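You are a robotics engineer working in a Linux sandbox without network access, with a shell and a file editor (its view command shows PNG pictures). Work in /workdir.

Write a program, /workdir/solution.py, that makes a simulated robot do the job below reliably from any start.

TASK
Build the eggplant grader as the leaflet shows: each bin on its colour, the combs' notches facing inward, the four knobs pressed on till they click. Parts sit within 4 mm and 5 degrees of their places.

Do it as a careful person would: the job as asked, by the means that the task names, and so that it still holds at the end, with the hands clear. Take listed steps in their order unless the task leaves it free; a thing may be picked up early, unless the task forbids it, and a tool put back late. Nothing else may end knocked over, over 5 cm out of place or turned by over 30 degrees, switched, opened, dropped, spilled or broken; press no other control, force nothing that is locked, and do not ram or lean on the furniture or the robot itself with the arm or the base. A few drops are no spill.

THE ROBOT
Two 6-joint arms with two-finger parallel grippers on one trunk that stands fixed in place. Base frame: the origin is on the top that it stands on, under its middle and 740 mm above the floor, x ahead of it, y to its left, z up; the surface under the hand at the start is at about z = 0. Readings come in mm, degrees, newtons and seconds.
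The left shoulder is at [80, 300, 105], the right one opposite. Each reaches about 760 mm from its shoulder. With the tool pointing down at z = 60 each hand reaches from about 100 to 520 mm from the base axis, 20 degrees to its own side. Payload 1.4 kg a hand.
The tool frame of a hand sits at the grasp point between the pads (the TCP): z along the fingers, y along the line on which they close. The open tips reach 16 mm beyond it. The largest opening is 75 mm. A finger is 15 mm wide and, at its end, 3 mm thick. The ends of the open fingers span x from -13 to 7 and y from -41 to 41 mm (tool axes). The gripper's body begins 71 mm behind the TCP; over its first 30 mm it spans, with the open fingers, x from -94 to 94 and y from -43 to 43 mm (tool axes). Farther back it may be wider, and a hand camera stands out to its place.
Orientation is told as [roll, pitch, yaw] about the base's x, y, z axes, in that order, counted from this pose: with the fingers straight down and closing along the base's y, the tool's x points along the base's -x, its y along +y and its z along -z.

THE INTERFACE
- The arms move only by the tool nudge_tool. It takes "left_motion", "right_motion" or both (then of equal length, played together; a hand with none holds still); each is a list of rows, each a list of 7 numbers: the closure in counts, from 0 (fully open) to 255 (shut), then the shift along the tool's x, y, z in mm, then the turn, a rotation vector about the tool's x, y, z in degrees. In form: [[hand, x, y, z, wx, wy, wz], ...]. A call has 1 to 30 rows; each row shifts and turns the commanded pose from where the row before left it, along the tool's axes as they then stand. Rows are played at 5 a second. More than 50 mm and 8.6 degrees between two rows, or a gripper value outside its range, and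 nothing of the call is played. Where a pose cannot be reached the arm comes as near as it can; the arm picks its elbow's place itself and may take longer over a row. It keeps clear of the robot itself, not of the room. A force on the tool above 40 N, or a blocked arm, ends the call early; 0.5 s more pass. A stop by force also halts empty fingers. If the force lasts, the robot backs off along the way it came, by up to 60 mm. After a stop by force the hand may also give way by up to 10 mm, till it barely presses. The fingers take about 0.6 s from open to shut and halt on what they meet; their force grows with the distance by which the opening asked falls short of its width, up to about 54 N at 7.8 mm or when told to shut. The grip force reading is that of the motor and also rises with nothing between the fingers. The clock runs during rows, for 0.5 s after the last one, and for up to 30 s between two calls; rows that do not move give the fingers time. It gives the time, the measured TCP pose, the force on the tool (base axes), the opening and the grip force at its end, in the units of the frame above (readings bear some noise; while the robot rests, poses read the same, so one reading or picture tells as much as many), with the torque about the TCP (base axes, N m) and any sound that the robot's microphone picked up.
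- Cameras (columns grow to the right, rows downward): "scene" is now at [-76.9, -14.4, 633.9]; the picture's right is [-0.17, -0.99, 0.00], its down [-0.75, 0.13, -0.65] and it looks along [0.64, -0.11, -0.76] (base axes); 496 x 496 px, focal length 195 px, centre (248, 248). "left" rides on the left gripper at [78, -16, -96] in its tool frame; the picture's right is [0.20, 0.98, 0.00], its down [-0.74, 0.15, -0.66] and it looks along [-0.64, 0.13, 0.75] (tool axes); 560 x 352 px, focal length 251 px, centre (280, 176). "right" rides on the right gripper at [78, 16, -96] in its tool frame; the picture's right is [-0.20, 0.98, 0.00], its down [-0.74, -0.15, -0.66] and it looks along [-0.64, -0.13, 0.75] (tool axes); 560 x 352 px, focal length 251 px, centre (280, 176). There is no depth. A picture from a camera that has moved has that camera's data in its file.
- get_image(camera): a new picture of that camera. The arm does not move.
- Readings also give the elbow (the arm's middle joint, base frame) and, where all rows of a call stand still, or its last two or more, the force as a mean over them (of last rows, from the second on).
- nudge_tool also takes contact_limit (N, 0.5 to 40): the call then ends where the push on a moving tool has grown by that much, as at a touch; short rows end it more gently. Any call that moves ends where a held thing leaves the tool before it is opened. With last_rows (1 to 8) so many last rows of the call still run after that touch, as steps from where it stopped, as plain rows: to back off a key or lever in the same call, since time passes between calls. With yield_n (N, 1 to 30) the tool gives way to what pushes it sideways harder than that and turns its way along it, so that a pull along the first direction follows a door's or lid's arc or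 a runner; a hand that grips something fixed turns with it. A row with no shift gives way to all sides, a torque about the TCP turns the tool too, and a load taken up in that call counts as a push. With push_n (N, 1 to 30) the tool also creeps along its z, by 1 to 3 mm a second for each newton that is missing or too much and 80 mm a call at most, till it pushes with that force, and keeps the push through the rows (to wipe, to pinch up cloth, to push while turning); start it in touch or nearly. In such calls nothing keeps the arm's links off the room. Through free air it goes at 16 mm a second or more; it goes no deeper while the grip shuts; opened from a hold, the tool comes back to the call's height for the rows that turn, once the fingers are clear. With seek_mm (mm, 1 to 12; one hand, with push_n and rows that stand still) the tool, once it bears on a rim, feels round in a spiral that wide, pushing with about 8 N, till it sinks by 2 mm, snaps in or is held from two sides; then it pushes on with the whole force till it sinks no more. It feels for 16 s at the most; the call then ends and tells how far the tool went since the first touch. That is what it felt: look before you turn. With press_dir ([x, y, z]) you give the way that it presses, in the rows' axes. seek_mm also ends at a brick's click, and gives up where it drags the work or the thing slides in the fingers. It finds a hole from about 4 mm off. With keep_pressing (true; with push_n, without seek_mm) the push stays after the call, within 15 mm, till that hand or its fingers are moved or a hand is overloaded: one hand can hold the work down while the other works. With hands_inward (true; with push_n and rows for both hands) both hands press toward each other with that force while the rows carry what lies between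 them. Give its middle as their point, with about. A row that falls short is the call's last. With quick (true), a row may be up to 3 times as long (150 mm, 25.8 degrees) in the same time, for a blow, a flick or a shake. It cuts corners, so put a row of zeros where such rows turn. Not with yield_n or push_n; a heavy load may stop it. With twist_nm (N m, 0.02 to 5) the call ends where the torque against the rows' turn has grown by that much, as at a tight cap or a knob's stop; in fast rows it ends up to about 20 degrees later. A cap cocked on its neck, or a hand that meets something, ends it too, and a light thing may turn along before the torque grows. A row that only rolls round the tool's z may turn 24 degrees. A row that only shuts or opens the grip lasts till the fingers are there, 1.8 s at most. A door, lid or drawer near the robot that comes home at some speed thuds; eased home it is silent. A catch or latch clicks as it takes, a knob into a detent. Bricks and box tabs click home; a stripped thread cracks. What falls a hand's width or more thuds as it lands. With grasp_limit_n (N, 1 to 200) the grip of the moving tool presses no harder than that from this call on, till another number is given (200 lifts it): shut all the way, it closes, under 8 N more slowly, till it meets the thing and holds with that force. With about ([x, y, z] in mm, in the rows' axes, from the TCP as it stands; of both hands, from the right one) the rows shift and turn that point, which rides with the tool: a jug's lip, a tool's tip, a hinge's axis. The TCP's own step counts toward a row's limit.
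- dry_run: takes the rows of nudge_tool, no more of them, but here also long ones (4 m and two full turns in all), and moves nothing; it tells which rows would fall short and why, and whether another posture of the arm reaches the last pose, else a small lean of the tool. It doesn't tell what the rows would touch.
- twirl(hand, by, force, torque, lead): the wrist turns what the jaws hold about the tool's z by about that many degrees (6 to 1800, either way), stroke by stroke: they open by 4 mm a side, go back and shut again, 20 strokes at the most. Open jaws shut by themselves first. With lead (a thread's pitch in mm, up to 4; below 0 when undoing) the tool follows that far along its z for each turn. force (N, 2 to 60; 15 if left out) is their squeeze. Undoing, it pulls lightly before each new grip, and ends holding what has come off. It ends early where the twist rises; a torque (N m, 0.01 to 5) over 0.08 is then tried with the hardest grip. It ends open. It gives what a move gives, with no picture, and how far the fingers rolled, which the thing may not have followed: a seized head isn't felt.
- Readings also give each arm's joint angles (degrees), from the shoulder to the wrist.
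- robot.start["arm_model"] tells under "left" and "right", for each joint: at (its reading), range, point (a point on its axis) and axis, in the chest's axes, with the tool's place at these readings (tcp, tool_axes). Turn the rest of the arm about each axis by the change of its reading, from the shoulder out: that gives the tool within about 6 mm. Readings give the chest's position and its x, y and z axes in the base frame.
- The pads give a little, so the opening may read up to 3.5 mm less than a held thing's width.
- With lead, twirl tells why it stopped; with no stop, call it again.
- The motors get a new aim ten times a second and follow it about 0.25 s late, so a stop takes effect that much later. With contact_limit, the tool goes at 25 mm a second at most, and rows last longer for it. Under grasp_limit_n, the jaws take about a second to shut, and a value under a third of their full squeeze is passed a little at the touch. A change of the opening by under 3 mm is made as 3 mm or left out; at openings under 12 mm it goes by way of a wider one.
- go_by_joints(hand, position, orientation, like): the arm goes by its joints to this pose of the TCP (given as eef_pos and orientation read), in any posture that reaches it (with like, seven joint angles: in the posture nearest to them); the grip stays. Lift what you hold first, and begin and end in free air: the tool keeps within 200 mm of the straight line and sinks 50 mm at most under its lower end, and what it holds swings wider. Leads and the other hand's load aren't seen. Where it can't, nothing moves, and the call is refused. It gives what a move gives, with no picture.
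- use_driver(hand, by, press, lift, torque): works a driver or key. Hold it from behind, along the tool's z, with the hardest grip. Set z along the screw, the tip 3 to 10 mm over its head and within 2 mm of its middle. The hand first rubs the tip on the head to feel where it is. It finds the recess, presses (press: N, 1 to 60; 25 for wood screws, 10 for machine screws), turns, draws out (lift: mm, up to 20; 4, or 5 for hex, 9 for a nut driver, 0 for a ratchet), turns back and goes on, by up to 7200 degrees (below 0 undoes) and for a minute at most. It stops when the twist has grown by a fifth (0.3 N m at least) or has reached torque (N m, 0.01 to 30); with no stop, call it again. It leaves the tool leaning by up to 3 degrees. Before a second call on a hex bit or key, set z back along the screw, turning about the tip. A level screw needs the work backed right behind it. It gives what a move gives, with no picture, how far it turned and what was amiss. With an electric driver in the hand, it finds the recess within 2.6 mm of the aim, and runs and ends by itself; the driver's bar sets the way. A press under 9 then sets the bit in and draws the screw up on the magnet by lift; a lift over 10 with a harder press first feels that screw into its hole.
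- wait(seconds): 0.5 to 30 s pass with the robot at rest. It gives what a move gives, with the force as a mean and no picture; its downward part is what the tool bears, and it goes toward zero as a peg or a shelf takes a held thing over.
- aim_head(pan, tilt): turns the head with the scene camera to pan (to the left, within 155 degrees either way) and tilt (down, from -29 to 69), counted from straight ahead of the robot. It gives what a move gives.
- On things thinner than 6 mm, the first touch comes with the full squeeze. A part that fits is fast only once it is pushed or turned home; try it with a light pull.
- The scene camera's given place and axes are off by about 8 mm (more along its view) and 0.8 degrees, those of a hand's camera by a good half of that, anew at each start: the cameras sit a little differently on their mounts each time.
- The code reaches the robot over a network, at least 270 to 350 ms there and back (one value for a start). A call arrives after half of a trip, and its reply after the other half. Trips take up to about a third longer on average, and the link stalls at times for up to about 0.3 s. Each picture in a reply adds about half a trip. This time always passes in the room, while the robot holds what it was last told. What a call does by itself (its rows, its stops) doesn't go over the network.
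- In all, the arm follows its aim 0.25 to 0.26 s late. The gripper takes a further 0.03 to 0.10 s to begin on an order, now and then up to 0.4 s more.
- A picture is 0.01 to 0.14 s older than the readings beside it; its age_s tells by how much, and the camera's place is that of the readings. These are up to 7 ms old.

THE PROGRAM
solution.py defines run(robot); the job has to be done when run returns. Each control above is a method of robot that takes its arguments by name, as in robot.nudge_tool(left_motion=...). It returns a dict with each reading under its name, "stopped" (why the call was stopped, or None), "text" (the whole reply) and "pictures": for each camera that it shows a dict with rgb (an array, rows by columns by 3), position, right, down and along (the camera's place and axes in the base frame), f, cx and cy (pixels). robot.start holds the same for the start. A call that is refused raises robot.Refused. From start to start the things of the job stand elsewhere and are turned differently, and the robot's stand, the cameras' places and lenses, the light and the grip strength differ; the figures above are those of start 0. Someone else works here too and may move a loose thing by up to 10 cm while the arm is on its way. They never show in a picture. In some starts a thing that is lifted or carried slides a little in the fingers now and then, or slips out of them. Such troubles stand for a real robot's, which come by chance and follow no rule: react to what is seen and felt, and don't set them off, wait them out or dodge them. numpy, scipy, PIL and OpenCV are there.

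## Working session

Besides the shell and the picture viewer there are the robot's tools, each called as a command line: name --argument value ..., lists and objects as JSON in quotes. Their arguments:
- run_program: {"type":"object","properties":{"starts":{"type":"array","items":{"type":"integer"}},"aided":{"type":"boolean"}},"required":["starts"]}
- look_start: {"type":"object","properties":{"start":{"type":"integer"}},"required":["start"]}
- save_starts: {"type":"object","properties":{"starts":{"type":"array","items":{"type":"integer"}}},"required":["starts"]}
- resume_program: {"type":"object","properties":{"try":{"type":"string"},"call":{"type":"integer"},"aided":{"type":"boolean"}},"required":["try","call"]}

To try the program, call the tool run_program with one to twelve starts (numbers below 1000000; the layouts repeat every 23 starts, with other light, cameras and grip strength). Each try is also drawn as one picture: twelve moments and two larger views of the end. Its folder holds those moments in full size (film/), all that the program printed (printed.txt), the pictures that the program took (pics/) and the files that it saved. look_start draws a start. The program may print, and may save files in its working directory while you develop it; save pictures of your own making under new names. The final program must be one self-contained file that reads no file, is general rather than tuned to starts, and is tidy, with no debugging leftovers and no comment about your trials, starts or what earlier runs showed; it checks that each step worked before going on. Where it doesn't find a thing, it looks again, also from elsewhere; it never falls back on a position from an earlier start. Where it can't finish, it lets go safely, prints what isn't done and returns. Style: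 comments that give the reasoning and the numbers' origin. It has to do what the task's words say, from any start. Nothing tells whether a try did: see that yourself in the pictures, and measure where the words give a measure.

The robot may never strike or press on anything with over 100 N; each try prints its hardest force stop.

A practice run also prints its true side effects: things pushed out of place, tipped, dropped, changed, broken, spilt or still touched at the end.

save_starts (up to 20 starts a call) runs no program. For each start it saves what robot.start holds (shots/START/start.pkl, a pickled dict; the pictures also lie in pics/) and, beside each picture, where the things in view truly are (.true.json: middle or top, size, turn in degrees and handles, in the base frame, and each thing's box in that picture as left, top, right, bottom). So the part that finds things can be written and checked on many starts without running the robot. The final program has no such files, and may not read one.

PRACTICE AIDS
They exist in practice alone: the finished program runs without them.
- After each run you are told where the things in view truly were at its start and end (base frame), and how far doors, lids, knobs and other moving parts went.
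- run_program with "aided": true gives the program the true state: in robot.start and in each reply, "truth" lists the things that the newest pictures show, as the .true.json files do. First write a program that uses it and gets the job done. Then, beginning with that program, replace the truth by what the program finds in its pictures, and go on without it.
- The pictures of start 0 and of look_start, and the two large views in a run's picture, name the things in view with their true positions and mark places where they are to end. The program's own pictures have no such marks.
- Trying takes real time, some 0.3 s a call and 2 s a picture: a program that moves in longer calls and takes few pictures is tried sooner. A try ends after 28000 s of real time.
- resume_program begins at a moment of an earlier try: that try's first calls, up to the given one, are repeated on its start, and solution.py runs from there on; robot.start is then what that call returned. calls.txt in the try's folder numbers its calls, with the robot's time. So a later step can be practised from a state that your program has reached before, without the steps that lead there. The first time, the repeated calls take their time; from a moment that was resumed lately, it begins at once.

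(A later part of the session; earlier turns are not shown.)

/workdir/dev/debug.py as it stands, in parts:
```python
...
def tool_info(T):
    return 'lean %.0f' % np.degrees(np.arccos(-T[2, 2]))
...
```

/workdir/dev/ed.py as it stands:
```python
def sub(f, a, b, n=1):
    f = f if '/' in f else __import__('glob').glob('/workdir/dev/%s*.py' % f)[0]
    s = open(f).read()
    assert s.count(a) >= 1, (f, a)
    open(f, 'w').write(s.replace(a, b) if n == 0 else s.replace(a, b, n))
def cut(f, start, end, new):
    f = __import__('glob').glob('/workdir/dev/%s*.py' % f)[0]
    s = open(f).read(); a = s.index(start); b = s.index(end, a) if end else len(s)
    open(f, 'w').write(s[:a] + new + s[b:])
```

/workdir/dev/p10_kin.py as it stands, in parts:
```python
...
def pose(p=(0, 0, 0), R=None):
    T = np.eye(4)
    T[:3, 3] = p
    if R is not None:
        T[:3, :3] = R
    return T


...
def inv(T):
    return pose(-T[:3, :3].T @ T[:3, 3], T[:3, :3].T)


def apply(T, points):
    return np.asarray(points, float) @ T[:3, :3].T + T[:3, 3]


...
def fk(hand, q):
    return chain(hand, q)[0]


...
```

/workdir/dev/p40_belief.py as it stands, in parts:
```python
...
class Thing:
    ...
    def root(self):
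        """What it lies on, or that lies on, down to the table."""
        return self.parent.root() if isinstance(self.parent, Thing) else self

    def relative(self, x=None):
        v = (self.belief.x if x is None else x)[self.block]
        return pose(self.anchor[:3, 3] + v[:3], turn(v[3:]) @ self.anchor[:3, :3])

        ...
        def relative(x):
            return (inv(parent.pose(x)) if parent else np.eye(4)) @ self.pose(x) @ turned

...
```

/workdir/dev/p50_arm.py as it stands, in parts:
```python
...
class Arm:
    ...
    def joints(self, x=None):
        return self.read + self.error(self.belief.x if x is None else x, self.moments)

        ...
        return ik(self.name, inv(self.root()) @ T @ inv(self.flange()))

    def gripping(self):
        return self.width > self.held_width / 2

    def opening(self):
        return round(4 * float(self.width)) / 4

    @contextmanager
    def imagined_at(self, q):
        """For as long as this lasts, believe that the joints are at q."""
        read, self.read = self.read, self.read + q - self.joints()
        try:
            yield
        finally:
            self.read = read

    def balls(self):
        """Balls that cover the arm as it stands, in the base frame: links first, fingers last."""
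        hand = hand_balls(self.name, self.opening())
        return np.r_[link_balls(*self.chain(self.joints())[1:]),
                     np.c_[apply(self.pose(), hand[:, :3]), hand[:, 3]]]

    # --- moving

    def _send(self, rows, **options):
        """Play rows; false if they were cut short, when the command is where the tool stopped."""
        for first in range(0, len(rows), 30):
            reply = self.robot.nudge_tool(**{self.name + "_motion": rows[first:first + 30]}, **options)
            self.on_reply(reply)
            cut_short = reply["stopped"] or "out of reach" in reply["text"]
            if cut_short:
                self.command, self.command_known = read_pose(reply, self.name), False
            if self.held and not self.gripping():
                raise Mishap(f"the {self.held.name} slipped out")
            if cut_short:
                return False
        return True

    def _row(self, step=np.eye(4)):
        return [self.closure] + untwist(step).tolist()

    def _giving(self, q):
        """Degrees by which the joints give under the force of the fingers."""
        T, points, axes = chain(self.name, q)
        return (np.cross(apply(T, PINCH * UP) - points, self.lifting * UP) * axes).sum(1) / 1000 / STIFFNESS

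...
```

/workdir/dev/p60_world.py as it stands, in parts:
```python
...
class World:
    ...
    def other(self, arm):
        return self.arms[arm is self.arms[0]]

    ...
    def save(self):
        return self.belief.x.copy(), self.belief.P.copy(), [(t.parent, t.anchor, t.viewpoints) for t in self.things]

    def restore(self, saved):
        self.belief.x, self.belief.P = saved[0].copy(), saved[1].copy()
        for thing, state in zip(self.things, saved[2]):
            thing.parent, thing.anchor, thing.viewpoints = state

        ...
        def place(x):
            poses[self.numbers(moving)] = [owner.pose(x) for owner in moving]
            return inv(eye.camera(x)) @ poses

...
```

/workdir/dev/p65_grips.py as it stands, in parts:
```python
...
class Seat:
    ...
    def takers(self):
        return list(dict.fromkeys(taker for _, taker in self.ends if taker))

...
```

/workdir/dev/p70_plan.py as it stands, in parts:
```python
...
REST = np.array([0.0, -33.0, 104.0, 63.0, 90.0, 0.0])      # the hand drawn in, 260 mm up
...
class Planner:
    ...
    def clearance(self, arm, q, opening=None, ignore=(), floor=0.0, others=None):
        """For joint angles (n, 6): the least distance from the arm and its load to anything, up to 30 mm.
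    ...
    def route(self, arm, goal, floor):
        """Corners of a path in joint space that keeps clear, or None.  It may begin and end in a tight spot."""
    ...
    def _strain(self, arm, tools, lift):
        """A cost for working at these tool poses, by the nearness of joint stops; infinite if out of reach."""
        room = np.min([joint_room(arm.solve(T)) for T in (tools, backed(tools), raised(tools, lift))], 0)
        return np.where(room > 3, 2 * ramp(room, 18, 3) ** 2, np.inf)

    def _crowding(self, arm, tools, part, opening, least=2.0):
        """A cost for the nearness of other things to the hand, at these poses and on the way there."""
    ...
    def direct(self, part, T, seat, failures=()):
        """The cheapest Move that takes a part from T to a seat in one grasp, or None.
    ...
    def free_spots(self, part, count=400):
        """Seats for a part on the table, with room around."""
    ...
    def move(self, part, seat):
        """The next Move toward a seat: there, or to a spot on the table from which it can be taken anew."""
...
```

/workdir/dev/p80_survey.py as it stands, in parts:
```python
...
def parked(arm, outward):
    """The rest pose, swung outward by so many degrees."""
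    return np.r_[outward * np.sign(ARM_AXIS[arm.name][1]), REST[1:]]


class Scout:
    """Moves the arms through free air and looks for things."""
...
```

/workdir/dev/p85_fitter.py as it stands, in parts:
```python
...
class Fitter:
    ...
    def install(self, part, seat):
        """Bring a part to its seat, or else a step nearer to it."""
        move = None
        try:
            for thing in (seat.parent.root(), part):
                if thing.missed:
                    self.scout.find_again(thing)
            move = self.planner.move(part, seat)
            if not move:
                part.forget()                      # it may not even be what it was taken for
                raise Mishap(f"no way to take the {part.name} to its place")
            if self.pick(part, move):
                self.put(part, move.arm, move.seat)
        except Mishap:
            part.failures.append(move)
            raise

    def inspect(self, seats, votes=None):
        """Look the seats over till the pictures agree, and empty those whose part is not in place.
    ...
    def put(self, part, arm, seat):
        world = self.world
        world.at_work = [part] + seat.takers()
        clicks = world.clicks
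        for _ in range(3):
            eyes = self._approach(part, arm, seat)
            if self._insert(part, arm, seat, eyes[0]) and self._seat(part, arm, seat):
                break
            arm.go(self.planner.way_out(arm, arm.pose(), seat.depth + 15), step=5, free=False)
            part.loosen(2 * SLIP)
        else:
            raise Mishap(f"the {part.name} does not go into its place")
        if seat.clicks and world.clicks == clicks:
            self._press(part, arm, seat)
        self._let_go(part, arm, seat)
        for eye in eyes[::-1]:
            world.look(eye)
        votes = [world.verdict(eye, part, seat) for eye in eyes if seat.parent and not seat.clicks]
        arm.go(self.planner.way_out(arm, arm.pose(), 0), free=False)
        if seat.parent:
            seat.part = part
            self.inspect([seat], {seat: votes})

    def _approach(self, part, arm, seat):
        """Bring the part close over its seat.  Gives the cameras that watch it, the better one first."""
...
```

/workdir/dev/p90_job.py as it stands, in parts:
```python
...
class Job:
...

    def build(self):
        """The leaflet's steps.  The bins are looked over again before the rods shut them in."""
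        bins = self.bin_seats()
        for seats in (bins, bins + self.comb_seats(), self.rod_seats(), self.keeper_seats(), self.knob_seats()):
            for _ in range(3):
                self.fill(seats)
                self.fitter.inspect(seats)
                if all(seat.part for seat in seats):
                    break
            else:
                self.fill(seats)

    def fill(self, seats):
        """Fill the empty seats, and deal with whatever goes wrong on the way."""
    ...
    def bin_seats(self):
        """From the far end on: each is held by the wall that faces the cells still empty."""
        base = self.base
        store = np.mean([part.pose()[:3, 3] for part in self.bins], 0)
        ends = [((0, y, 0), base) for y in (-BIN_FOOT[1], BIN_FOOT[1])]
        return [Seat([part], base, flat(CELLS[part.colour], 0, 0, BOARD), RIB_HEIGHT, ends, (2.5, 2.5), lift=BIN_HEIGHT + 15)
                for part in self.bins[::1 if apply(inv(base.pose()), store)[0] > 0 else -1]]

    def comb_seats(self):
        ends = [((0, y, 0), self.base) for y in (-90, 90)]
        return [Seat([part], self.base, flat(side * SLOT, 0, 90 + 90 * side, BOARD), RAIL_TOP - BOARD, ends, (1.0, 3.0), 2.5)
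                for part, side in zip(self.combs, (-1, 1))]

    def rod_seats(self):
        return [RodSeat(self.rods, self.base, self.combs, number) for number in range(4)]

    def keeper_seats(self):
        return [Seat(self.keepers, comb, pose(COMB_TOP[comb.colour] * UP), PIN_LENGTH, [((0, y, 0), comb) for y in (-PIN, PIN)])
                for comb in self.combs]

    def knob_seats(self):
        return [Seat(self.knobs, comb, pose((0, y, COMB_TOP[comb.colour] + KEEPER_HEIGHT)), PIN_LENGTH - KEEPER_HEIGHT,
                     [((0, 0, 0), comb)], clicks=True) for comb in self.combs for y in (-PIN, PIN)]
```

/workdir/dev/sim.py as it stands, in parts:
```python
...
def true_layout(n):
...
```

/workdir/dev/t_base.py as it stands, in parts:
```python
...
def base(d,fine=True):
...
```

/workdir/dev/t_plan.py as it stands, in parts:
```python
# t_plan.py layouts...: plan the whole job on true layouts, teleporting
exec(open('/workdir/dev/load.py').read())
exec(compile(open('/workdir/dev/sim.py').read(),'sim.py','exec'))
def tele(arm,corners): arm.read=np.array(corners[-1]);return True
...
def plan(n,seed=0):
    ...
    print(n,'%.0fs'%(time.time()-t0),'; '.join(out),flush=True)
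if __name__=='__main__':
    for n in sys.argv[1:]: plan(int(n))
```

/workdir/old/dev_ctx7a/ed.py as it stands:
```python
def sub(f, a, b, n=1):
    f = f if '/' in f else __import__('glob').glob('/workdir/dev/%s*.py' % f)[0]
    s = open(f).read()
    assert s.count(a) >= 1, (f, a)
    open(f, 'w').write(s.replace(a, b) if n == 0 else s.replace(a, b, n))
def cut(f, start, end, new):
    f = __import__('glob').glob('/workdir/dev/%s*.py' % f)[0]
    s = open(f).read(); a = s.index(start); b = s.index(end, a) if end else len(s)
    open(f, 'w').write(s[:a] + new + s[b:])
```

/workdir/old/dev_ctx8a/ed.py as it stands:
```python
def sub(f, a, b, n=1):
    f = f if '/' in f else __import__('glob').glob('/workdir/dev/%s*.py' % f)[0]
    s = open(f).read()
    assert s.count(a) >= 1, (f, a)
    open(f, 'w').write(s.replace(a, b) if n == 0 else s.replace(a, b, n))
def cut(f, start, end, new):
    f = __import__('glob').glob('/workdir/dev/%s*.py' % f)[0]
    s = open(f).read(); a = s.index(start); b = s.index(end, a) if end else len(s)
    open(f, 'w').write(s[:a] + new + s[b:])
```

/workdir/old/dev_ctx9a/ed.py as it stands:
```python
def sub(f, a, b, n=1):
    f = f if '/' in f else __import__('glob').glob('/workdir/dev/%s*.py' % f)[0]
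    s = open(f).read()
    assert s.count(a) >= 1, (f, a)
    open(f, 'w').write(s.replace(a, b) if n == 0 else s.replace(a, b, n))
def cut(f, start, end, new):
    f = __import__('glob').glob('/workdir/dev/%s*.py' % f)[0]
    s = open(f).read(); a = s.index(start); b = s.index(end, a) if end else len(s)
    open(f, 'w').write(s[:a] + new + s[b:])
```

```bash
cd /workdir && cat dev/p40_belief.py dev/p60_world.py
```

```text
# ---------------------------------------------------------------------------
# What is believed: one Kalman filter over the arms' errors and the things' poses
# ---------------------------------------------------------------------------

class Belief:
    """Mean x and covariance P.  Functions of x come with the entries that they use."""

    def __init__(self):
        self.x, self.P = np.zeros(0), np.zeros((0, 0))

    def add(self, spread):
        block = len(self.x) + np.arange(len(spread))
        self.x = np.r_[self.x, np.zeros(len(spread))]
        self.P = block_diag(self.P, np.diag(np.square(spread)))
        return block

    def loosen(self, block, spread):
        self.P[block, block] += np.square(spread)

    def fade(self, block, keep, spread):
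        """Forget all but a share of what is known beyond the block's usual spread."""
        self.x[block] *= keep
        self.P[block] *= keep
        self.P[:, block] *= keep
        self.loosen(block, np.sqrt(1 - keep ** 2) * np.asarray(spread))

    def slopes(self, function, used):
        def of_used(values):
            x = self.x.copy()
            x[used] = values
            return function(x)

        A = np.zeros((len(function(self.x)), len(self.x)))
        A[:, used] = jacobian(of_used, self.x[used])
        return A

    def covariance(self, function, used):
        A = self.slopes(function, used)
        return A @ self.P @ A.T

    def directions(self, function, used):
        """Columns D such that x + D w, with w of unit spread, covers all that function can tell."""
        A = self.slopes(function, used)
        values, vectors = np.linalg.eigh(A @ self.P @ A.T)
        return self.P @ A.T @ vectors[:, values > 1e-5] / np.sqrt(values[values > 1e-5])

    def take(self, D, w, cov):
        self.x = self.x + D @ w
        self.P = self.P - D @ (np.eye(len(w)) - cov) @ D.T

    def require(self, function, used):
        """Learn that function(x) is 0, give or take 1."""
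        D = self.directions(function, used)
        w = np.zeros(D.shape[1])
        for _ in range(3):
            J = jacobian(lambda v: function(self.x + D @ v), w)
            H = J.T @ J + np.eye(len(w))
            w = w - np.linalg.solve(H, J.T @ function(self.x + D @ w) + w)
        self.take(D, w, np.linalg.inv(H))


def spread(across, up, tilt, yaw):
    """Spreads of a pose (mm, degrees) for a parent whose z is up."""
    return np.array([across, across, up, tilt, tilt, yaw], float)


def difference(A, B):
    """Shift and turn from pose B to pose A, along the axes that both are given in."""
    return np.r_[A[:3, 3] - B[:3, 3], rotvec(A[:3, :3] @ B[:3, :3].T)]


class Thing:
    """Something whose pose is believed relative to its parent: a thing, a hand, or the table (None)."""

    def __init__(self, belief, name, shape, grain=4.0, period=180.0, proof=0.55):
        self.belief, self.name, self.shape = belief, name, shape
        self.grain, self.period = grain, period      # step of a search for it; its yaw's period
        self.proof = proof                           # the share of its edges that makes sure of it
        self.block = belief.add(np.zeros(6))
        self.parent = self.anchor = None
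        self.last_pose = None                        # where it was when it was lost
        self.give = np.zeros(6)                      # how far it may move at a light touch
        self.seen = False                            # whether the newest picture showed it there
        self.missed = False                          # whether a picture showed that it is not there
        self.confirmed = False                       # whether a hand's camera has shown it there
        self.viewpoints = []                         # from where it was seen lately, in its axes

    def found(self):
        return self.anchor is not None and (not isinstance(self.parent, Thing) or self.parent.found())

    def forget(self):
        if self.found():
            self.last_pose = self.pose()
        self.parent = self.anchor = None
        self.confirmed = self.missed = False

    def root(self):
        """What it lies on, or that lies on, down to the table."""
        return self.parent.root() if isinstance(self.parent, Thing) else self

    def relative(self, x=None):
        v = (self.belief.x if x is None else x)[self.block]
        return pose(self.anchor[:3, 3] + v[:3], turn(v[3:]) @ self.anchor[:3, :3])

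    def pose(self, x=None):
        return self.parent.pose(x) @ self.relative(x) if self.parent else self.relative(x)

    def middle(self):
        return apply(self.pose(), self.shape.middle())

    def used(self):
        return np.r_[self.block, self.parent.used()] if self.parent else self.block

    def put(self, parent, T, unsure):
        self.parent, self.anchor, self.viewpoints = parent, T, []
        self.belief.fade(self.block, 0.0, unsure)

    def attach(self, parent, turned=np.eye(4)):
        """Change the parent (and the own axes, for ones that look alike), keeping what is known."""
        def relative(x):
            return (inv(parent.pose(x)) if parent else np.eye(4)) @ self.pose(x) @ turned

        belief, anchor = self.belief, relative(self.belief.x)
        F = np.eye(len(belief.x))
        F[self.block] = belief.slopes(lambda x: difference(relative(x), anchor), uses(self, parent))
        belief.P = F @ belief.P @ F.T
        belief.x[self.block] = 0
        self.parent, self.anchor, self.viewpoints = parent, anchor, []

    def loosen(self, unsure):
        """It may have moved by that much along its parent's axes.  In a hand it turns about the pinch."""
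        moves = np.diag(unsure).astype(float)
        if isinstance(self.parent, Arm):
            moves[3:, :3] = np.cross(np.radians(moves[3:, 3:]), self.relative()[:3, 3] - PINCH * UP)
        self.belief.P[np.ix_(self.block, self.block)] += moves.T @ moves

    def rests_at(self, place, play):
        """Learn that it has sunk into a place on its parent, where it has so many mm of play."""
        def off(x):
            T = self.relative(x)
            return np.r_[(T - place)[:3, 3] / [play, play, 0.15], (T - place)[2, :2] / np.radians(0.1)]

        if self.relative()[:2, 1] @ place[:2, 1] < 0:          # one end looks like the other
            place = place @ flat(0, 0, 180)
        self.belief.require(off, self.block)


class Part(Thing):
    """A thing that is to be built in."""

    def __init__(self, belief, name, shape, grips, colour=None, topples=False, **search):
        super().__init__(belief, name, shape, **search)
        self.grips, self.colour = grips, colour
        # How it may lie after a fall, in its own axes' terms: upright, or on its side with x up
        self.faces = np.array([np.eye(3)] + [rot("z", yaw) @ rot("y", -90) for yaw in (0, 180) * topples])
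        self.fallen = False                          # whether it lies where it may be in the way
        self.failures = []                           # the Moves that went wrong, or None where there was none

    def toppled(self):
        return len(self.faces) > 1 and self.pose()[2, 2] < 0.7


def uses(*owners):
    return np.unique(np.concatenate([owner.used() for owner in owners if owner]))


class Head:
    """The scene camera."""

    name = "scene"

    def __init__(self, belief, start):
        self.belief = belief
        self.picture = Picture(start["pictures"]["scene"])
        self.mount = belief.add([6, 6, 9, 0.8, 0.8, 0.8])          # as the interface tells
        self.play = belief.add(np.zeros(6))
        self.trunk = belief.add([6, 6, 0, 0, 0, 2.5])              # the arms' frame is a little off the head's

    def note_picture(self, picture):
        self.picture = picture

    def camera(self, x=None):
        x = self.belief.x if x is None else x
        return twist(x[self.trunk]) @ self.picture.camera @ twist(x[self.mount] + x[self.play])

    def used(self):
        return np.r_[self.mount, self.play, self.trunk]

    def shake(self, share=1.0):
        self.belief.fade(self.play, 0.0, share * np.array([1, 1, 1, 0.2, 0.2, 0.2]))


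# ---------------------------------------------------------------------------
# The world: looking at things and finding them
# ---------------------------------------------------------------------------

TABLE_AREA = ((0, 760), (-720, 580))       # where things are searched for
FARTHEST = 650.0                           # from an arm's axis: beyond that no hand gets down to the table
FOUND_SCORE = 0.42                         # of a search; a plain view scores 0.7 and more
GOOD_SHARE = 0.55                          # of a thing's edges; a plain view shows 0.7 and more
CLOSE_VIEW = 0.6                           # pixels a mm
ASTRAY = spread(3, 3, 3, 2)                # how far off its seat a part lies that has caught on the rim


class World:
    def __init__(self, robot):
        self.robot = robot
        self.belief = Belief()
        self.head = Head(self.belief, robot.start)
        self.arms = [Arm(robot, self.belief, hand, self.note) for hand in HANDS]
        self.things = []
        self.at_work = []                  # the things that the step under way depends on
        self.decoys = []                   # (name, place) of what looked like a thing but was not
        self.clicks = 0                    # how many have been heard
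        self.stand = stand_shape()
        self.random = np.random.default_rng(0)

    def add(self, kind, *args, **options):
        self.things.append(kind(self.belief, *args, **options))
        return self.things[-1]

    def note(self, reply):
        self.clicks += bool(re.search("heard.*(snap|click)", reply["text"]))
        for arm in self.arms:
            arm.note(reply)

    def other(self, arm):
        return self.arms[arm is self.arms[0]]

    def known(self):
        return [thing for thing in self.things if thing.found()]

    def family(self, thing):
        return [thing] + [t for child in self.things if child.parent is thing for t in self.family(child)]

    def save(self):
        return self.belief.x.copy(), self.belief.P.copy(), [(t.parent, t.anchor, t.viewpoints) for t in self.things]

    def restore(self, saved):
        self.belief.x, self.belief.P = saved[0].copy(), saved[1].copy()
        for thing, state in zip(self.things, saved[2]):
            thing.parent, thing.anchor, thing.viewpoints = state

    # --- what a camera should see

    def _owners(self):
        return self.known() + self.arms

    def _shapes(self):
        return [t.shape for t in self.known()] + [gripper_shape(arm.opening()) for arm in self.arms] + [self.stand]

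    def _poses(self):
        return np.array([owner.pose() for owner in self._owners()] + [np.eye(4)])

    def bodies(self, eye):
        """All that is known, as (shape, pose in the camera)."""
        return list(zip(self._shapes(), inv(eye.camera()) @ self._poses()))

    def blinds(self, eye):
        """The balls of the arms (up to the hands' bodies) that hide things from a camera, in its axes."""
        balls = np.concatenate([arm.balls()[:LINK_BALLS + 7 * (arm is not eye)] for arm in self.arms])
        balls[:, :3] = apply(inv(eye.camera()), balls[:, :3])
        return balls[np.linalg.norm(balls[:, :3], axis=1) > balls[:, 3] + 10]

    def numbers(self, things):
        owners = self._owners()
        return [owners.index(t) for t in things]

    def outline(self, eye, things):
        return Outline(eye.picture, self.bodies(eye), self.numbers(things), self.blinds(eye))

    def magnification(self, eye, T):
        """Pixels a mm for a thing at T."""
        return eye.picture.f / np.linalg.norm(eye.camera()[:3, 3] - T[:3, 3])

    def _viewpoint(self, eye, thing):
        return (inv(thing.pose()) @ eye.camera())[:3, 3]

    def _novelty(self, eye, thing):
        """Pictures from the same side err alike, so each further one is worth less."""
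        here = self._viewpoint(eye, thing)
        return 1 / (1 + sum(np.linalg.norm(here - there) < 25 for there in thing.viewpoints[-12:])) ** 0.8

    # --- measuring

    def snap(self, eye):
        eye.note_picture(Picture(self.robot.get_image(camera=eye.name)["pictures"][eye.name]))

    def measure(self, eye, things, blur=12.0, guess=None):
        """Fit things to the eye's picture and believe it.  Gives support(things), as of a Fit.

        guess(place, size) may tell where the fit begins; place(w) is the first thing's pose in the camera.
        """
        belief, wanted, poses = self.belief, self.numbers(things), self._poses()
        moving = list(things) + [eye] * (eye in self.arms)

        def place(x):
            poses[self.numbers(moving)] = [owner.pose(x) for owner in moving]
            return inv(eye.camera(x)) @ poses

        before = place(belief.x)
        D = belief.directions(lambda x: np.concatenate([difference(*pair) for pair in
                                                        zip(place(x)[wanted], before[wanted])]), uses(eye, *things))
        w = guess(lambda v: place(belief.x + D @ v)[wanted[0]], D.shape[1]) if guess else np.zeros(D.shape[1])
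        worth = np.zeros(len(poses))
        worth[wanted] = [1.0 if thing is eye else self._novelty(eye, thing) for thing in things]
        fit = Fit(eye.picture, self._shapes(), worth, self.blinds(eye), lambda v: place(belief.x + D @ v), w, blur)
        belief.take(D, fit.w, fit.cov)
        return lambda some=things: fit.support(self.numbers(some))

    def best_of(self, attempts, least, enough=0.85):
        """Make attempts, each from the present belief, and keep the one that gives the most.

        Gives that much.  If it is no more than least, the belief stays as it was.
        """
        saved = best = self.save()
        most = 0.0
        for attempt in attempts:
            value = attempt()
            if value > max(most, least):
                best = self.save()
            most = max(most, value)
            self.restore(saved)
            if most > enough:
                break
        self.restore(best)
        return most

    def sight_fingers(self, arm):
        """Learn from the fingers in a picture how the hand's camera sits on its mount."""
        def attempt():
            return self.measure(arm, [arm], 8.0, lambda _, size: 0.9 * self.random.normal(size=size))()[1]

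        self.snap(arm)
        return self.best_of([attempt] * 8, GOOD_SHARE) > GOOD_SHARE

    def align(self, eye, thing):
        """Measure a thing that may lie far from where the picture should show it.  Gives its share."""
        def attempt():
            count, share = self.measure(eye, family, 6.0, lambda place, size: best_guess(
                eye.picture, self._marks(thing), place, size, self.random))()
            return share * (count >= 10)

        family = self.family(thing)
        return self.best_of([attempt] * 3, GOOD_SHARE, 0.7)

    def look(self, eye):
        self.snap(eye)
        self.study(eye)

    def study(self, eye):
        """Learn from the eye's picture about all things in it, and notice those that have moved."""
        known = self.known()
        if not known:
            return
        counts = np.bincount(self.outline(eye, known).body, minlength=len(known))
        for thing in known:
            thing.seen = False
        things = [t for t, count in zip(known, counts) if count >= 10]
        if not things:
            return
        saved = self.save()
        support = self.measure(eye, things)
        if support()[1] < GOOD_SHARE:              # perhaps it is the camera that is elsewhere
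            first = self.save()
            self.restore(saved)
            eye.shake(4)
            shaken, second = self.save(), self.measure(eye, things)
            if second()[1] > support()[1] + 0.1:
                support, saved = second, shaken
            else:
                self.restore(first)
        shares = {t: support([t]) for t in things}
        doubtful = [t for t in things if shares[t][1] < GOOD_SHARE]
        if doubtful:
            self.restore(saved)
            if len(doubtful) < len(things):
                self.measure(eye, [t for t in things if t not in doubtful])
        for thing in things:
            count, share = shares[thing]
            close = self.magnification(eye, thing.pose()) > CLOSE_VIEW
            if thing in doubtful and thing in self.at_work and count >= 10 and close:
                share = self._look_closer(eye, thing)
            thing.seen = share > 0.45 and count >= 10
            thing.missed = share < 0.3 and count >= 20 and close or thing.missed and not thing.seen
            if thing.seen:
                thing.viewpoints.append(self._viewpoint(eye, thing))

    def _look_closer(self, eye, thing):
        """Try whether a thing has slipped or been moved.  Gives the share of its edges found."""
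        def loosened(what, unsure):
            what.loosen(unsure)
            return self.measure(eye, self.family(what))()[1] - 0.12

        def searched():
            return self.find(eye, root, reach=150) - 0.15

        root = thing.root()
        attempts = [lambda: self.measure(eye, [thing])()[1]]
        if thing.parent:
            attempts.append(lambda: loosened(thing, 5 * SLIP if thing.parent in self.arms else spread(4, 3, 2, 2)))
        if not root.parent:
            attempts.append(lambda: loosened(root, spread(5, 0, 0, 3)))
        if not isinstance(root, Part):             # a part may lie on something, which one picture does not tell
            attempts.append(searched)
        return self.best_of(attempts, 0.4, GOOD_SHARE)

    # --- searching

    def _marks(self, thing):
        """The marks of a thing and of what lies on it, in its axes."""
        marks = [(paint, heights, *np.array(pair, float)) for paint, heights, *pair in thing.shape.marks]
        return marks + [(paint, heights, *apply(child.relative(), pair)) for child in self.things
                        if child.parent is thing for paint, heights, *pair in self._marks(child)]

    def _hidden(self, eye, family):
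        """Gives hidden(paint, height): the pixels where other things may hide or mimic such a mark."""
        picture, to_camera = eye.picture, inv(eye.camera())
        robot = np.zeros((picture.height, picture.width), np.uint8)
        for ball in self.blinds(eye):
            if ball[2] > ball[3] / 2:
                cv2.fillConvexPoly(robot, picture.silhouette(ball[:3] + ball[3] * BALL_CORNERS), 1)
        owners = self.known() + [None] * 3
        solids = [(owner, paint, apply(T, corners))
                  for owner, shape, T in zip(owners, self._shapes(), self._poses()) if owner not in family
                  for corners, paint in zip(shape.corners, shape.paints)]

        def hidden(paint, height):
            mask = robot.copy()
            for owner, other, corners in solids:
                if owner is None or TONE[other] == TONE[PAINT[paint]] or corners[:, 2].max() > height + 15:
                    seen = apply(to_camera, corners)
                    if seen[:, 2].max() > 10:
                        cv2.fillConvexPoly(mask, picture.silhouette(seen), 1)
            return cv2.dilate(mask, np.ones((5, 5), np.uint8)) > 0

        return hidden

    def candidates(self, eye, thing, reach=None):
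        """Search the eye's picture for a thing on the table, with what lies on it: [(score, pose)]."""
        height = -thing.shape.low[2]
        marks = [(paint, heights, on + height * UP, beside + height * UP) for paint, heights, on, beside in self._marks(thing)]
        area = [(c - reach, c + reach) for c in thing.pose()[:2, 3]] if reach else TABLE_AREA
        peaks = search(eye.picture, eye.camera(), marks, self._hidden(eye, self.family(thing)), area,
                       thing.grain, thing.period)

        def doubt(x, y):
            return 0.2 * sum(name == thing.name and np.hypot(x - at[0], y - at[1]) < 40 for name, at in self.decoys)

        return [(score - doubt(x, y), flat(x, y, yaw, height)) for score, x, y, yaw in peaks
                if min(np.hypot(x - axis[0], y - axis[1]) for axis in ARM_AXIS.values()) < FARTHEST]

    def find(self, eye, thing, reach=None, least=0.5):
        """Search for a thing, and believe the best place.  Gives the share of its edges there, or 0.

        A place is rated by the mean of that share and the search's score, which has to exceed least.
        """
        def attempt(score, T):
            thing.put(None, T, spread(15, 0.1, 0.05, 6))
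            blur = max(2.0, 1.5 * thing.grain * self.magnification(eye, T))
            count, share = self.measure(eye, self.family(thing), blur)()
            rating = (score + share) / 2 * (count >= 8 and share > 0.5)
            shares[rating] = share
            return rating

        shares = {}
        peaks = [peak for peak in self.candidates(eye, thing, reach) if peak[0] > max(FOUND_SCORE, 2 * least - 0.9)]
        rating = self.best_of([partial(attempt, *peak) for peak in peaks], least, 0.8)
        if rating <= least:
            return 0.0
        thing.seen, thing.missed = True, False
        return shares[rating]

    def verify(self, eye, thing):
        """Whether the eye's picture shows a thing well and whole enough to be sure of it, at or near its place."""
        family = self.family(thing)
        ends = apply(inv(eye.camera()) @ thing.pose(), thing.shape.hull()[::2])
        if self.magnification(eye, thing.pose()) < CLOSE_VIEW or eye.picture.inside(eye.picture.project(ends)).mean() < 0.5:
            return False

        def as_believed():
            count, share = self.measure(eye, family)()
            return share * (count >= 10)

        attempts = [as_believed, lambda: self.find(eye, thing, reach=80) - 0.03]
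        return self.best_of(attempts, thing.proof, max(thing.proof, 0.75)) > thing.proof

    def verdict(self, eye, part, seat):
        """What the eye's picture tells of a part that is believed in its seat: 1 for, -1 against, 0 too little.

        It is against if the part's edges are not there, or fit clearly better outside the seat.
        """
        def loose(guess):
            part.loosen(ASTRAY)
            return self.measure(eye, [part], 5.0 if guess else 12.0, guess)()[1]

        def anywhere(_, size):
            return 0.8 * self.random.normal(size=size)

        if self.magnification(eye, part.pose()) < CLOSE_VIEW or len(self.outline(eye, [part]).body) < 45:
            return 0
        saved = self.save()
        seated = self.measure(eye, [part], 4.0)()[1]
        self.restore(saved)
        best = self.best_of([partial(loose, guess) for guess in (None, anywhere, anywhere)], seated + 0.12)
        fits = seat.holds(part.pose())
        self.restore(saved)
        return -1 if not fits or max(seated, best) < 0.35 else int(max(seated, best) > GOOD_SHARE)
```

```bash
cd /workdir && cat > dev/t_knob.py <<'EOF'
exec(open('/workdir/dev/load.py').read())
exec(compile(open('/workdir/dev/sim.py').read(),'sim.py','exec'))
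def built(n):
    j=true_layout(n);w=j.world
    for t in w.things: t.confirmed=True
    for a in w.arms: a.read=REST.copy()
    for make in (j.bin_seats,j.comb_seats,j.rod_seats,j.keeper_seats):
        taken=[]
        for s in make():
            p=[p for p in s.parts if p not in taken][0];taken.append(p);p.put(s.parent,s.relative(),np.zeros(6))
    return j
if __name__=='__main__':
  for n in map(int,sys.argv[1:]):
    j=built(n);w=j.world;P=j.planner
    print(n,'base',j.base.pose()[:2,3],'leaflet',j.leaflet.pose()[:2,3])
    for k in j.knobs:
        T=k.pose();b=apply(inv(j.base.pose()),T[:3,3])
        out=[]
        for arm in w.arms:
            st=P._strain(arm,T@k.grips.poses,35)+k.grips.costs
            ok=np.isfinite(st)
            if not ok.any(): out.append('%s none'%arm.name);continue
            cr=P._crowding(arm,T@k.grips.poses[ok],k,k.grips.wide,2.0)
            tot=st[ok]+cr
            i=tot.argmin()
            out.append('%s reach %d free %d best %.1f (%.1f+%.1f) %s'%(arm.name,ok.sum(),np.isfinite(tot).sum(),tot[i],st[ok][i],cr[i],tool_info(T@k.grips.poses[ok][i])))
        ms=[P.direct(k,T,s) for s in j.knob_seats()]
        print('  ',T[:2,3].round(),'in base',b[:2].round(),'|',' ; '.join(out),'| direct',[m and round(m.cost,1) for m in ms])
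EOF
OMP_NUM_THREADS=1 python3 dev/t_knob.py 3 10 18 0 6 16 19 20
```

```text
3 base [363. -64.] leaflet [543.04 -74.83]
   [ 471. -329.] in base [267. 103.] | left none ; right reach 476 free 216 best 0.0 (0.0+0.0) lean 0 | direct [np.float64(2.2), np.float64(3.2), np.float64(1.6), np.float64(1.4)]
   [ 474. -268.] in base [206. 107.] | left reach 13 free 0 best inf (5.5+inf) lean 105 ; right reach 474 free 75 best 0.0 (0.0+0.0) lean 8 | direct [np.float64(2.3), np.float64(3.2), np.float64(2.1), np.float64(2.3)]
   [ 507. -175.] in base [113. 142.] | left reach 18 free 0 best inf (1.4+inf) lean 53 ; right reach 389 free 2 best 3.5 (1.9+1.6) lean 0 | direct [None, None, None, None]
   [ 479. -451.] in base [389. 109.] | left none ; right reach 411 free 172 best 0.0 (0.0+0.0) lean 8 | direct [np.float64(2.2), np.float64(3.2), np.float64(1.6), np.float64(1.4)]
10 base [ 355. -102.] leaflet [ 524.67 -201.29]
   [204. -45.] in base [ -57. -151.] | left reach 506 free 123 best 0.0 (0.0+0.0) lean 0 ; right reach 567 free 151 best 0.0 (0.0+0.0) lean 0 | direct [np.float64(2.1), np.float64(1.9), np.float64(1.5), np.float64(1.5)]
   [ 501. -280.] in base [178. 146.] | left none ; right reach 415 free 32 best 1.6 (0.1+1.5) lean 15 | direct [np.float64(3.4), np.float64(4.4), np.float64(4.3), np.float64(3.7)]
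   [510. -23.] in base [-79. 155.] | left reach 141 free 0 best inf (1.4+inf) lean 52 ; right reach 181 free 0 best inf (1.4+inf) lean 52 | direct [None, None, None, None]
   [ 479. -451.] in base [349. 124.] | left none ; right reach 411 free 149 best 0.0 (0.0+0.0) lean 8 | direct [np.float64(2.1), np.float64(2.3), np.float64(1.5), np.float64(1.5)]
18 base [ 355. -102.] leaflet [ 528.09 -149.99]
   [ 504. -231.] in base [129. 149.] | left none ; right reach 417 free 5 best 2.2 (1.0+1.2) lean 15 | direct [None, None, None, None]
   [ 132. -198.] in base [  96. -223.] | left reach 280 free 38 best 2.1 (0.3+1.8) lean 15 ; right reach 558 free 172 best 1.4 (0.0+1.4) lean 0 | direct [np.float64(3.7), np.float64(3.5), np.float64(3.2), np.float64(3.2)]
   [ 424. -377.] in base [275.  69.] | left none ; right reach 507 free 238 best 0.0 (0.0+0.0) lean 0 | direct [np.float64(2.1), np.float64(2.3), np.float64(1.5), np.float64(1.5)]
   [186. 262.] in base [-364. -169.] | left reach 564 free 245 best 0.0 (0.0+0.0) lean 0 ; right reach 109 free 14 best 1.1 (1.1+0.0) lean 38 | direct [np.float64(2.3), np.float64(2.3), np.float64(2.1), np.float64(2.3)]
0 base [ 340. -113.] leaflet [ 559.82 -174.64]
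   [ 490. -319.] in base [206. 150.] | left reach 11 free 0 best inf (4.1+inf) lean 105 ; right reach 459 free 168 best 0.0 (0.0+0.0) lean 8 | direct [np.float64(2.1), np.float64(2.1), np.float64(1.4), np.float64(1.6)]
   [ 240. -563.] in base [ 450. -100.] | left none ; right reach 564 free 71 best 0.0 (0.0+0.0) lean 8 | direct [np.float64(2.1), np.float64(2.1), np.float64(1.8), np.float64(2.2)]
   [ 489. -131.] in base [ 18. 149.] | left reach 49 free 0 best inf (1.4+inf) lean 53 ; right reach 377 free 60 best 0.4 (0.4+0.0) lean 0 | direct [np.float64(2.1), np.float64(2.4), np.float64(1.6), np.float64(1.7)]
   [146. 236.] in base [-349. -194.] | left reach 525 free 108 best 0.8 (0.7+0.1) lean 23 ; right reach 158 free 0 best inf (0.7+inf) lean 30 | direct [np.float64(2.4), np.float64(5.2), None, None]
6 base [ 309. -105.] leaflet [ 524.65 -179.72]
   [ 213. -535.] in base [ 428. -103.] | left none ; right reach 579 free 72 best 0.0 (0.0+0.0) lean 8 | direct [np.float64(2.2), np.float64(2.1), np.float64(1.8), np.float64(2.7)]
   [461. -41.] in base [-61. 153.] | left reach 181 free 15 best 1.2 (1.2+0.0) lean 23 ; right reach 340 free 44 best 0.3 (0.1+0.2) lean 15 | direct [np.float64(2.2), np.float64(2.1), np.float64(1.4), np.float64(2.1)]
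   [ 493. -228.] in base [126. 182.] | left reach 3 free 0 best inf (2.5+inf) lean 52 ; right reach 437 free 147 best 0.0 (0.0+0.0) lean 8 | direct [np.float64(2.2), np.float64(2.1), np.float64(1.3), np.float64(2.0)]
   [186. 262.] in base [-369. -117.] | left reach 564 free 243 best 0.0 (0.0+0.0) lean 0 ; right reach 109 free 12 best 1.1 (1.1+0.0) lean 38 | direct [np.float64(2.3), np.float64(2.1), np.float64(2.1), np.float64(3.1)]
16 base [ 355. -102.] leaflet [ 518.09 -143.7 ]
   [ 397. -306.] in base [204.  42.] | left none ; right reach 540 free 59 best 0.6 (0.5+0.0) lean 15 | direct [np.float64(2.2), np.float64(2.6), np.float64(2.4), np.float64(2.8)]
   [ 562. -405.] in base [303. 207.] | left none ; right reach 204 free 2 best 2.8 (1.1+1.7) lean 37 | direct [np.float64(4.0), np.float64(4.0), np.float64(3.8), np.float64(4.2)]
   [ 492. -292.] in base [190. 137.] | left none ; right reach 442 free 46 best 1.0 (0.1+0.9) lean 8 | direct [np.float64(2.9), np.float64(4.1), np.float64(2.8), np.float64(2.8)]
   [163.  97.] in base [-199. -192.] | left reach 591 free 256 best 0.0 (0.0+0.0) lean 0 ; right reach 483 free 176 best 0.0 (0.0+0.0) lean 8 | direct [np.float64(2.1), np.float64(1.9), np.float64(1.5), np.float64(1.5)]
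19 base [339. -81.] leaflet [ 547.   -146.33]
   [ 497. -189.] in base [108. 158.] | left reach 12 free 0 best inf (1.4+inf) lean 53 ; right reach 410 free 73 best 0.2 (0.2+0.0) lean 8 | direct [np.float64(3.6), np.float64(5.1), np.float64(2.7), np.float64(2.3)]
   [ 382. -429.] in base [348.  43.] | left none ; right reach 532 free 273 best 0.0 (0.0+0.0) lean 0 | direct [np.float64(2.2), np.float64(2.3), np.float64(1.4), np.float64(1.6)]
   [499. -85.] in base [  4. 160.] | left reach 70 free 0 best inf (1.4+inf) lean 52 ; right reach 283 free 17 best 0.7 (0.3+0.4) lean 15 | direct [np.float64(2.3), np.float64(2.3), np.float64(2.0), np.float64(2.1)]
   [186. 262.] in base [-343. -153.] | left reach 564 free 241 best 0.0 (0.0+0.0) lean 0 ; right reach 109 free 12 best 1.1 (1.1+0.0) lean 38 | direct [np.float64(2.2), np.float64(2.3), np.float64(2.1), np.float64(2.3)]
20 base [ 355. -102.] leaflet [ 558.85 -120.8 ]
   [ 509. -252.] in base [150. 154.] | left reach 12 free 0 best inf (5.1+inf) lean 105 ; right reach 411 free 34 best 0.6 (0.6+0.0) lean 8 | direct [np.float64(2.2), None, np.float64(3.4), np.float64(3.2)]
   [ 446. -520.] in base [418.  91.] | left none ; right reach 413 free 70 best 0.6 (0.6+0.0) lean 23 | direct [np.float64(2.1), np.float64(2.3), np.float64(1.6), np.float64(1.6)]
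   [ 142. -204.] in base [ 102. -213.] | left reach 212 free 35 best 2.2 (0.6+1.5) lean 23 ; right reach 550 free 172 best 1.2 (0.0+1.2) lean 0 | direct [np.float64(3.5), np.float64(3.3), np.float64(3.0), np.float64(3.0)]
   [186. 262.] in base [-364. -169.] | left reach 564 free 245 best 0.0 (0.0+0.0) lean 0 ; right reach 109 free 12 best 1.1 (1.1+0.0) lean 38 | direct [np.float64(2.3), np.float64(2.3), np.float64(2.1), np.float64(2.3)]
```

```bash
cd /workdir && cat > /tmp/e1.py <<'EOF'
exec(open('/workdir/dev/ed.py').read())
sub('p85','''            for thing in (seat.parent.root(), part):
''','''            for thing in [taker.root() for taker in seat.takers()[:1]] + [part]:
''')
sub('p85','''        if seat.parent:
            seat.part = part
            self.inspect([seat], {seat: votes})
''','''        seat.part = part
        if seat.parent:
            self.inspect([seat], {seat: votes})
''')
sub('p90','''    def build(self):
        """The leaflet's steps.  The bins are looked over again before the rods shut them in."""
        bins = self.bin_seats()
''','''    @contextmanager
    def imagined_built(self):
        """For as long as this lasts, believe that all but the knobs is in its place."""
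        saved, seated = self.world.save(), []
        for seat in self.bin_seats() + self.comb_seats() + self.rod_seats() + self.keeper_seats():
            seated.append(next(part for part in seat.parts if part not in seated))
            seated[-1].put(seat.parent, seat.relative(), np.zeros(6))
        try:
            yield
        finally:
            self.world.restore(saved)

    def bring_forward(self, knob):
        """Put a knob aside while that is easy, if the grader would wall it in later."""
        planner, seats = self.planner, self.knob_seats()

        def handy(T, enough):
            return enough(move and move.cost < 4 for move in (planner.direct(knob, T, seat) for seat in seats))

        spots = sorted(planner.free_spots(knob, 150), key=partial(planner.ease, knob, knob.pose()))
        with self.imagined_built():
            spot = not handy(knob.pose(), any) and next((spot for spot in spots if handy(spot.pose(), all)), None)
        if spot:
            self.fill([spot])

    def build(self):
        """The leaflet's steps.  The bins are looked over again before the rods shut them in."""
        for knob in self.knobs:
            self.bring_forward(knob)
        bins = self.bin_seats()
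''')
sub('/workdir/dev/t_plan.py','''    for make in (j.bin''','''    def fill(seats):
        k=seats[0].parts[0];m=j.planner.move(k,seats[0]);out.append('early %s->%s %s'%(k.pose()[:2,3].round(),seats[0].T[:2,3].round(),m and '%.1f%s'%(m.cost,'' if m.seat is seats[0] else 'via')));k.put(None,seats[0].T,np.zeros(6))
    j.fill=fill
    for k in j.knobs: j.bring_forward(k)
    for make in (j.bin''')
EOF
python3 /tmp/e1.py; (OMP_NUM_THREADS=1 timeout 500 python3 dev/t_plan.py 3 10 18 16 & OMP_NUM_THREADS=1 timeout 500 python3 dev/t_plan.py 12 22 21 2; wait)
```

```text
3 50s early [ 507. -175.]->[ 368. -456.] 0.6; keeperb via6.2
12 56s rod 6.8; keeperb via5.9; NOROUTE keeperb[176. 180.]
10 49s early [510. -23.]->[110. -65.] 2.5; keeperb via5.9
22 48s whiteco via5.7; keeperb via5.8
18 57s early [ 504. -231.]->[163.  97.] 0.8; NOROUTE keeperb[106. 153.]; NOROUTE keeperb[106. 153.]; NOROUTE keeperb[106. 153.]; keeperb via6.7
16 47s keeperb via5.9
21 131s early [517. -76.]->[142.  -6.] 2.0; keeperb via6.1; NOROUTE keeperb[168. 223.]; NOROUTE keeperb[168. 223.]; keeperb via6.5; NOROUTE keeperb[159. 209.]; keeperb via8.1; keeperb via7.4; NOROUTE keeperb[126. 135.]; NOROUTE keeperb[126. 135.]; keeperb via9.2; keeperb 9.5
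2 59s NOROUTE(held) rod[609. 230.]; keeperb via5.9; NOROUTE knob[186. 262.]
```

```bash
cd /workdir && cat > dev/t_route.py <<'EOF'
exec(open('/workdir/dev/t_plan.py').read().split("if __name__")[0])
_wr=Scout._with_room
def wr(s,arm,goal):
    r=_wr(s,arm,goal)
    if not r:
        o=s.world.other(arm);P=s.planner;out=[]
        for a in (0,35,70,100,-30):
            with o.imagined_at(parked(o,a)):
                out.append('%d: start %.0f goal %.0f/%.0f %s'%(a,P.clearance(arm,arm.joints(),floor=35)[0],P.clearance(arm,goal,floor=35)[0],P.clearance(arm,goal,floor=-10)[0],''.join('1' if P.route(arm,goal,35) else '0' for _ in range(3))))
        far=np.array([[0,0,5000,1.]]*4)
        print('  FAIL',arm.name,'held' if arm.held else '',arm.joints().round(),'->',goal.round(),fk(arm.name,goal)[:3,3].round(),'other',o.joints().round(),'alone %.0f'%P.clearance(arm,goal,floor=-10,others=far)[0],' | '.join(out),flush=True)
    return r
Scout._with_room=wr
for n in sys.argv[1:]: plan(int(n))
EOF
(OMP_NUM_THREADS=1 timeout 550 python3 dev/t_route.py 18 12 2 & OMP_NUM_THREADS=1 timeout 550 python3 dev/t_route.py 21; wait)
```

```text
  FAIL right  [  0. -33. 105.  63.  90.   0.] -> [ 84.  43.  60.  74. 112.  81.] [130. 154.  60.] other [  0. -33. 105.  63.  90.  -0.] alone 13 0: start 30 goal -2/-2 000 | 35: start 30 goal 8/13 111 | 70: start 30 goal -19/-19 000 | 100: start 30 goal -69/-69 000 | -30: start 30 goal -39/-39 000
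  FAIL right  [  0. -33. 105.  63.  90.   0.] -> [ 84.  44.  56.  80.  83. -98.] [128. 154.  62.] other [  0. -33. 105.  63.  90.  -0.] alone 15 0: start 30 goal -0/-0 000 | 35: start 30 goal 10/13 111 | 70: start 30 goal -20/-20 000 | 100: start 30 goal -74/-74 000 | -30: start 30 goal -40/-40 000
  FAIL right  [  0. -33. 105.  63.  90.   0.] -> [82. 44. 57. 78. 97. 80.] [ 99. 153.  62.] other [  0. -33. 105.  63.  90.  -0.] alone 15 0: start 30 goal -8/-8 000 | 35: start 30 goal 10/15 111 | 70: start 30 goal -4/-4 000 | 100: start 30 goal -63/-63 000 | -30: start 30 goal -44/-44 000
  FAIL right  [  0. -33. 105.  63.  90.   0.] -> [80. 47. 53. 58. 96. 15.] [159. 205.  60.] other [  0. -33. 105.  63.  90.  -0.] alone 20 0: start 30 goal -43/-43 000 | 35: start 30 goal 8/10 111 | 70: start 30 goal 8/18 111 | 100: start 30 goal -43/-43 000 | -30: start 30 goal -51/-51 000
  FAIL right  [  0. -33. 105.  63.  90.   0.] -> [80. 41. 67. 43. 98. 15.] [163. 213.  57.] other [  0. -33. 105.  63.  90.  -0.] alone 21 0: start 30 goal -30/-30 000 | 35: start 30 goal 5/21 111 | 70: start 30 goal 5/19 111 | 100: start 30 goal -35/-35 000 | -30: start 30 goal -56/-56 000
18 56s early [ 504. -231.]->[163.  97.] 0.8; NOROUTE keeperb[106. 153.]; NOROUTE keeperb[106. 153.]; NOROUTE keeperb[106. 153.]; keeperb via6.7
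  FAIL right  [  0. -33. 105.  63.  90.   0.] -> [80. 54. 38. 80. 93. 26.] [129. 166.  62.] other [  0. -33. 105.  63.  90.  -0.] alone 10 0: start 30 goal -39/-39 000 | 35: start 30 goal 9/9 111 | 70: start 30 goal 10/10 111 | 100: start 30 goal -52/-52 000 | -30: start 30 goal -62/-62 000
  FAIL right  [  0. -33. 105.  63.  90.   0.] -> [81. 41. 63. 69. 91.  6.] [124. 128.  62.] other [  0. -33. 105.  63.  90.  -0.] alone 29 0: start 30 goal -10/-10 000 | 35: start 30 goal 10/29 111 | 70: start 30 goal 7/7 111 | 100: start 30 goal -50/-50 000 | -30: start 30 goal -44/-44 000
  FAIL right  [  0. -33. 105.  63.  90.   0.] -> [81. 41. 63. 69. 91.  6.] [124. 128.  62.] other [  0. -33. 105.  63.  90.  -0.] alone 29 0: start 30 goal -10/-10 000 | 35: start 30 goal 10/29 111 | 70: start 30 goal 7/7 111 | 100: start 30 goal -50/-50 000 | -30: start 30 goal -44/-44 000
  FAIL right  [  0. -33. 105.  63.  90.   0.] -> [76. 46. 55. 65. 88. -7.] [174. 166.  62.] other [  0. -33. 105.  63.  90.   0.] alone 14 0: start 30 goal -16/-16 000 | 35: start 30 goal 10/14 111 | 70: start 30 goal 10/14 111 | 100: start 30 goal -18/-18 000 | -30: start 30 goal -30/-30 000
12 57s rod 6.8; keeperb via5.9; NOROUTE keeperb[176. 180.]
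21 122s early [517. -76.]->[142.  -6.] 2.0; keeperb via6.1; NOROUTE keeperb[168. 223.]; NOROUTE keeperb[168. 223.]; keeperb via6.5; NOROUTE keeperb[159. 209.]; keeperb via7.8; NOROUTE keeperb[126. 135.]; NOROUTE keeperb[126. 135.]; keeperb via9.2; keeperb 9.5
  FAIL left held [-12.  49.  56.  57.  88.  85.] -> [-70.  47.  48.  73.  53.  28.] [327. -99. 125.] other [  0. -33. 105.  63.  90.  -0.] alone 16 0: start -13 goal 1/1 111 | 35: start -13 goal 16/16 111 | 70: start -13 goal 16/16 111 | 100: start -13 goal 16/16 111 | -30: start -13 goal -46/-46 000
  FAIL right  [ 76.  11.  83.  69. 124.  60.] -> [78. 38. 75. 29. 92.  2.] [177. 231.  53.] other [  0. -33. 105.  63.  90.  -0.] alone 10 0: start 17 goal -16/-16 000 | 35: start 17 goal 2/10 111 | 70: start 17 goal 2/10 111 | 100: start -7 goal -10/-10 000 | -30: start 17 goal -37/-37 000
2 53s NOROUTE(held) rod[609. 230.]; keeperb via5.9; NOROUTE knob[186. 262.]
```

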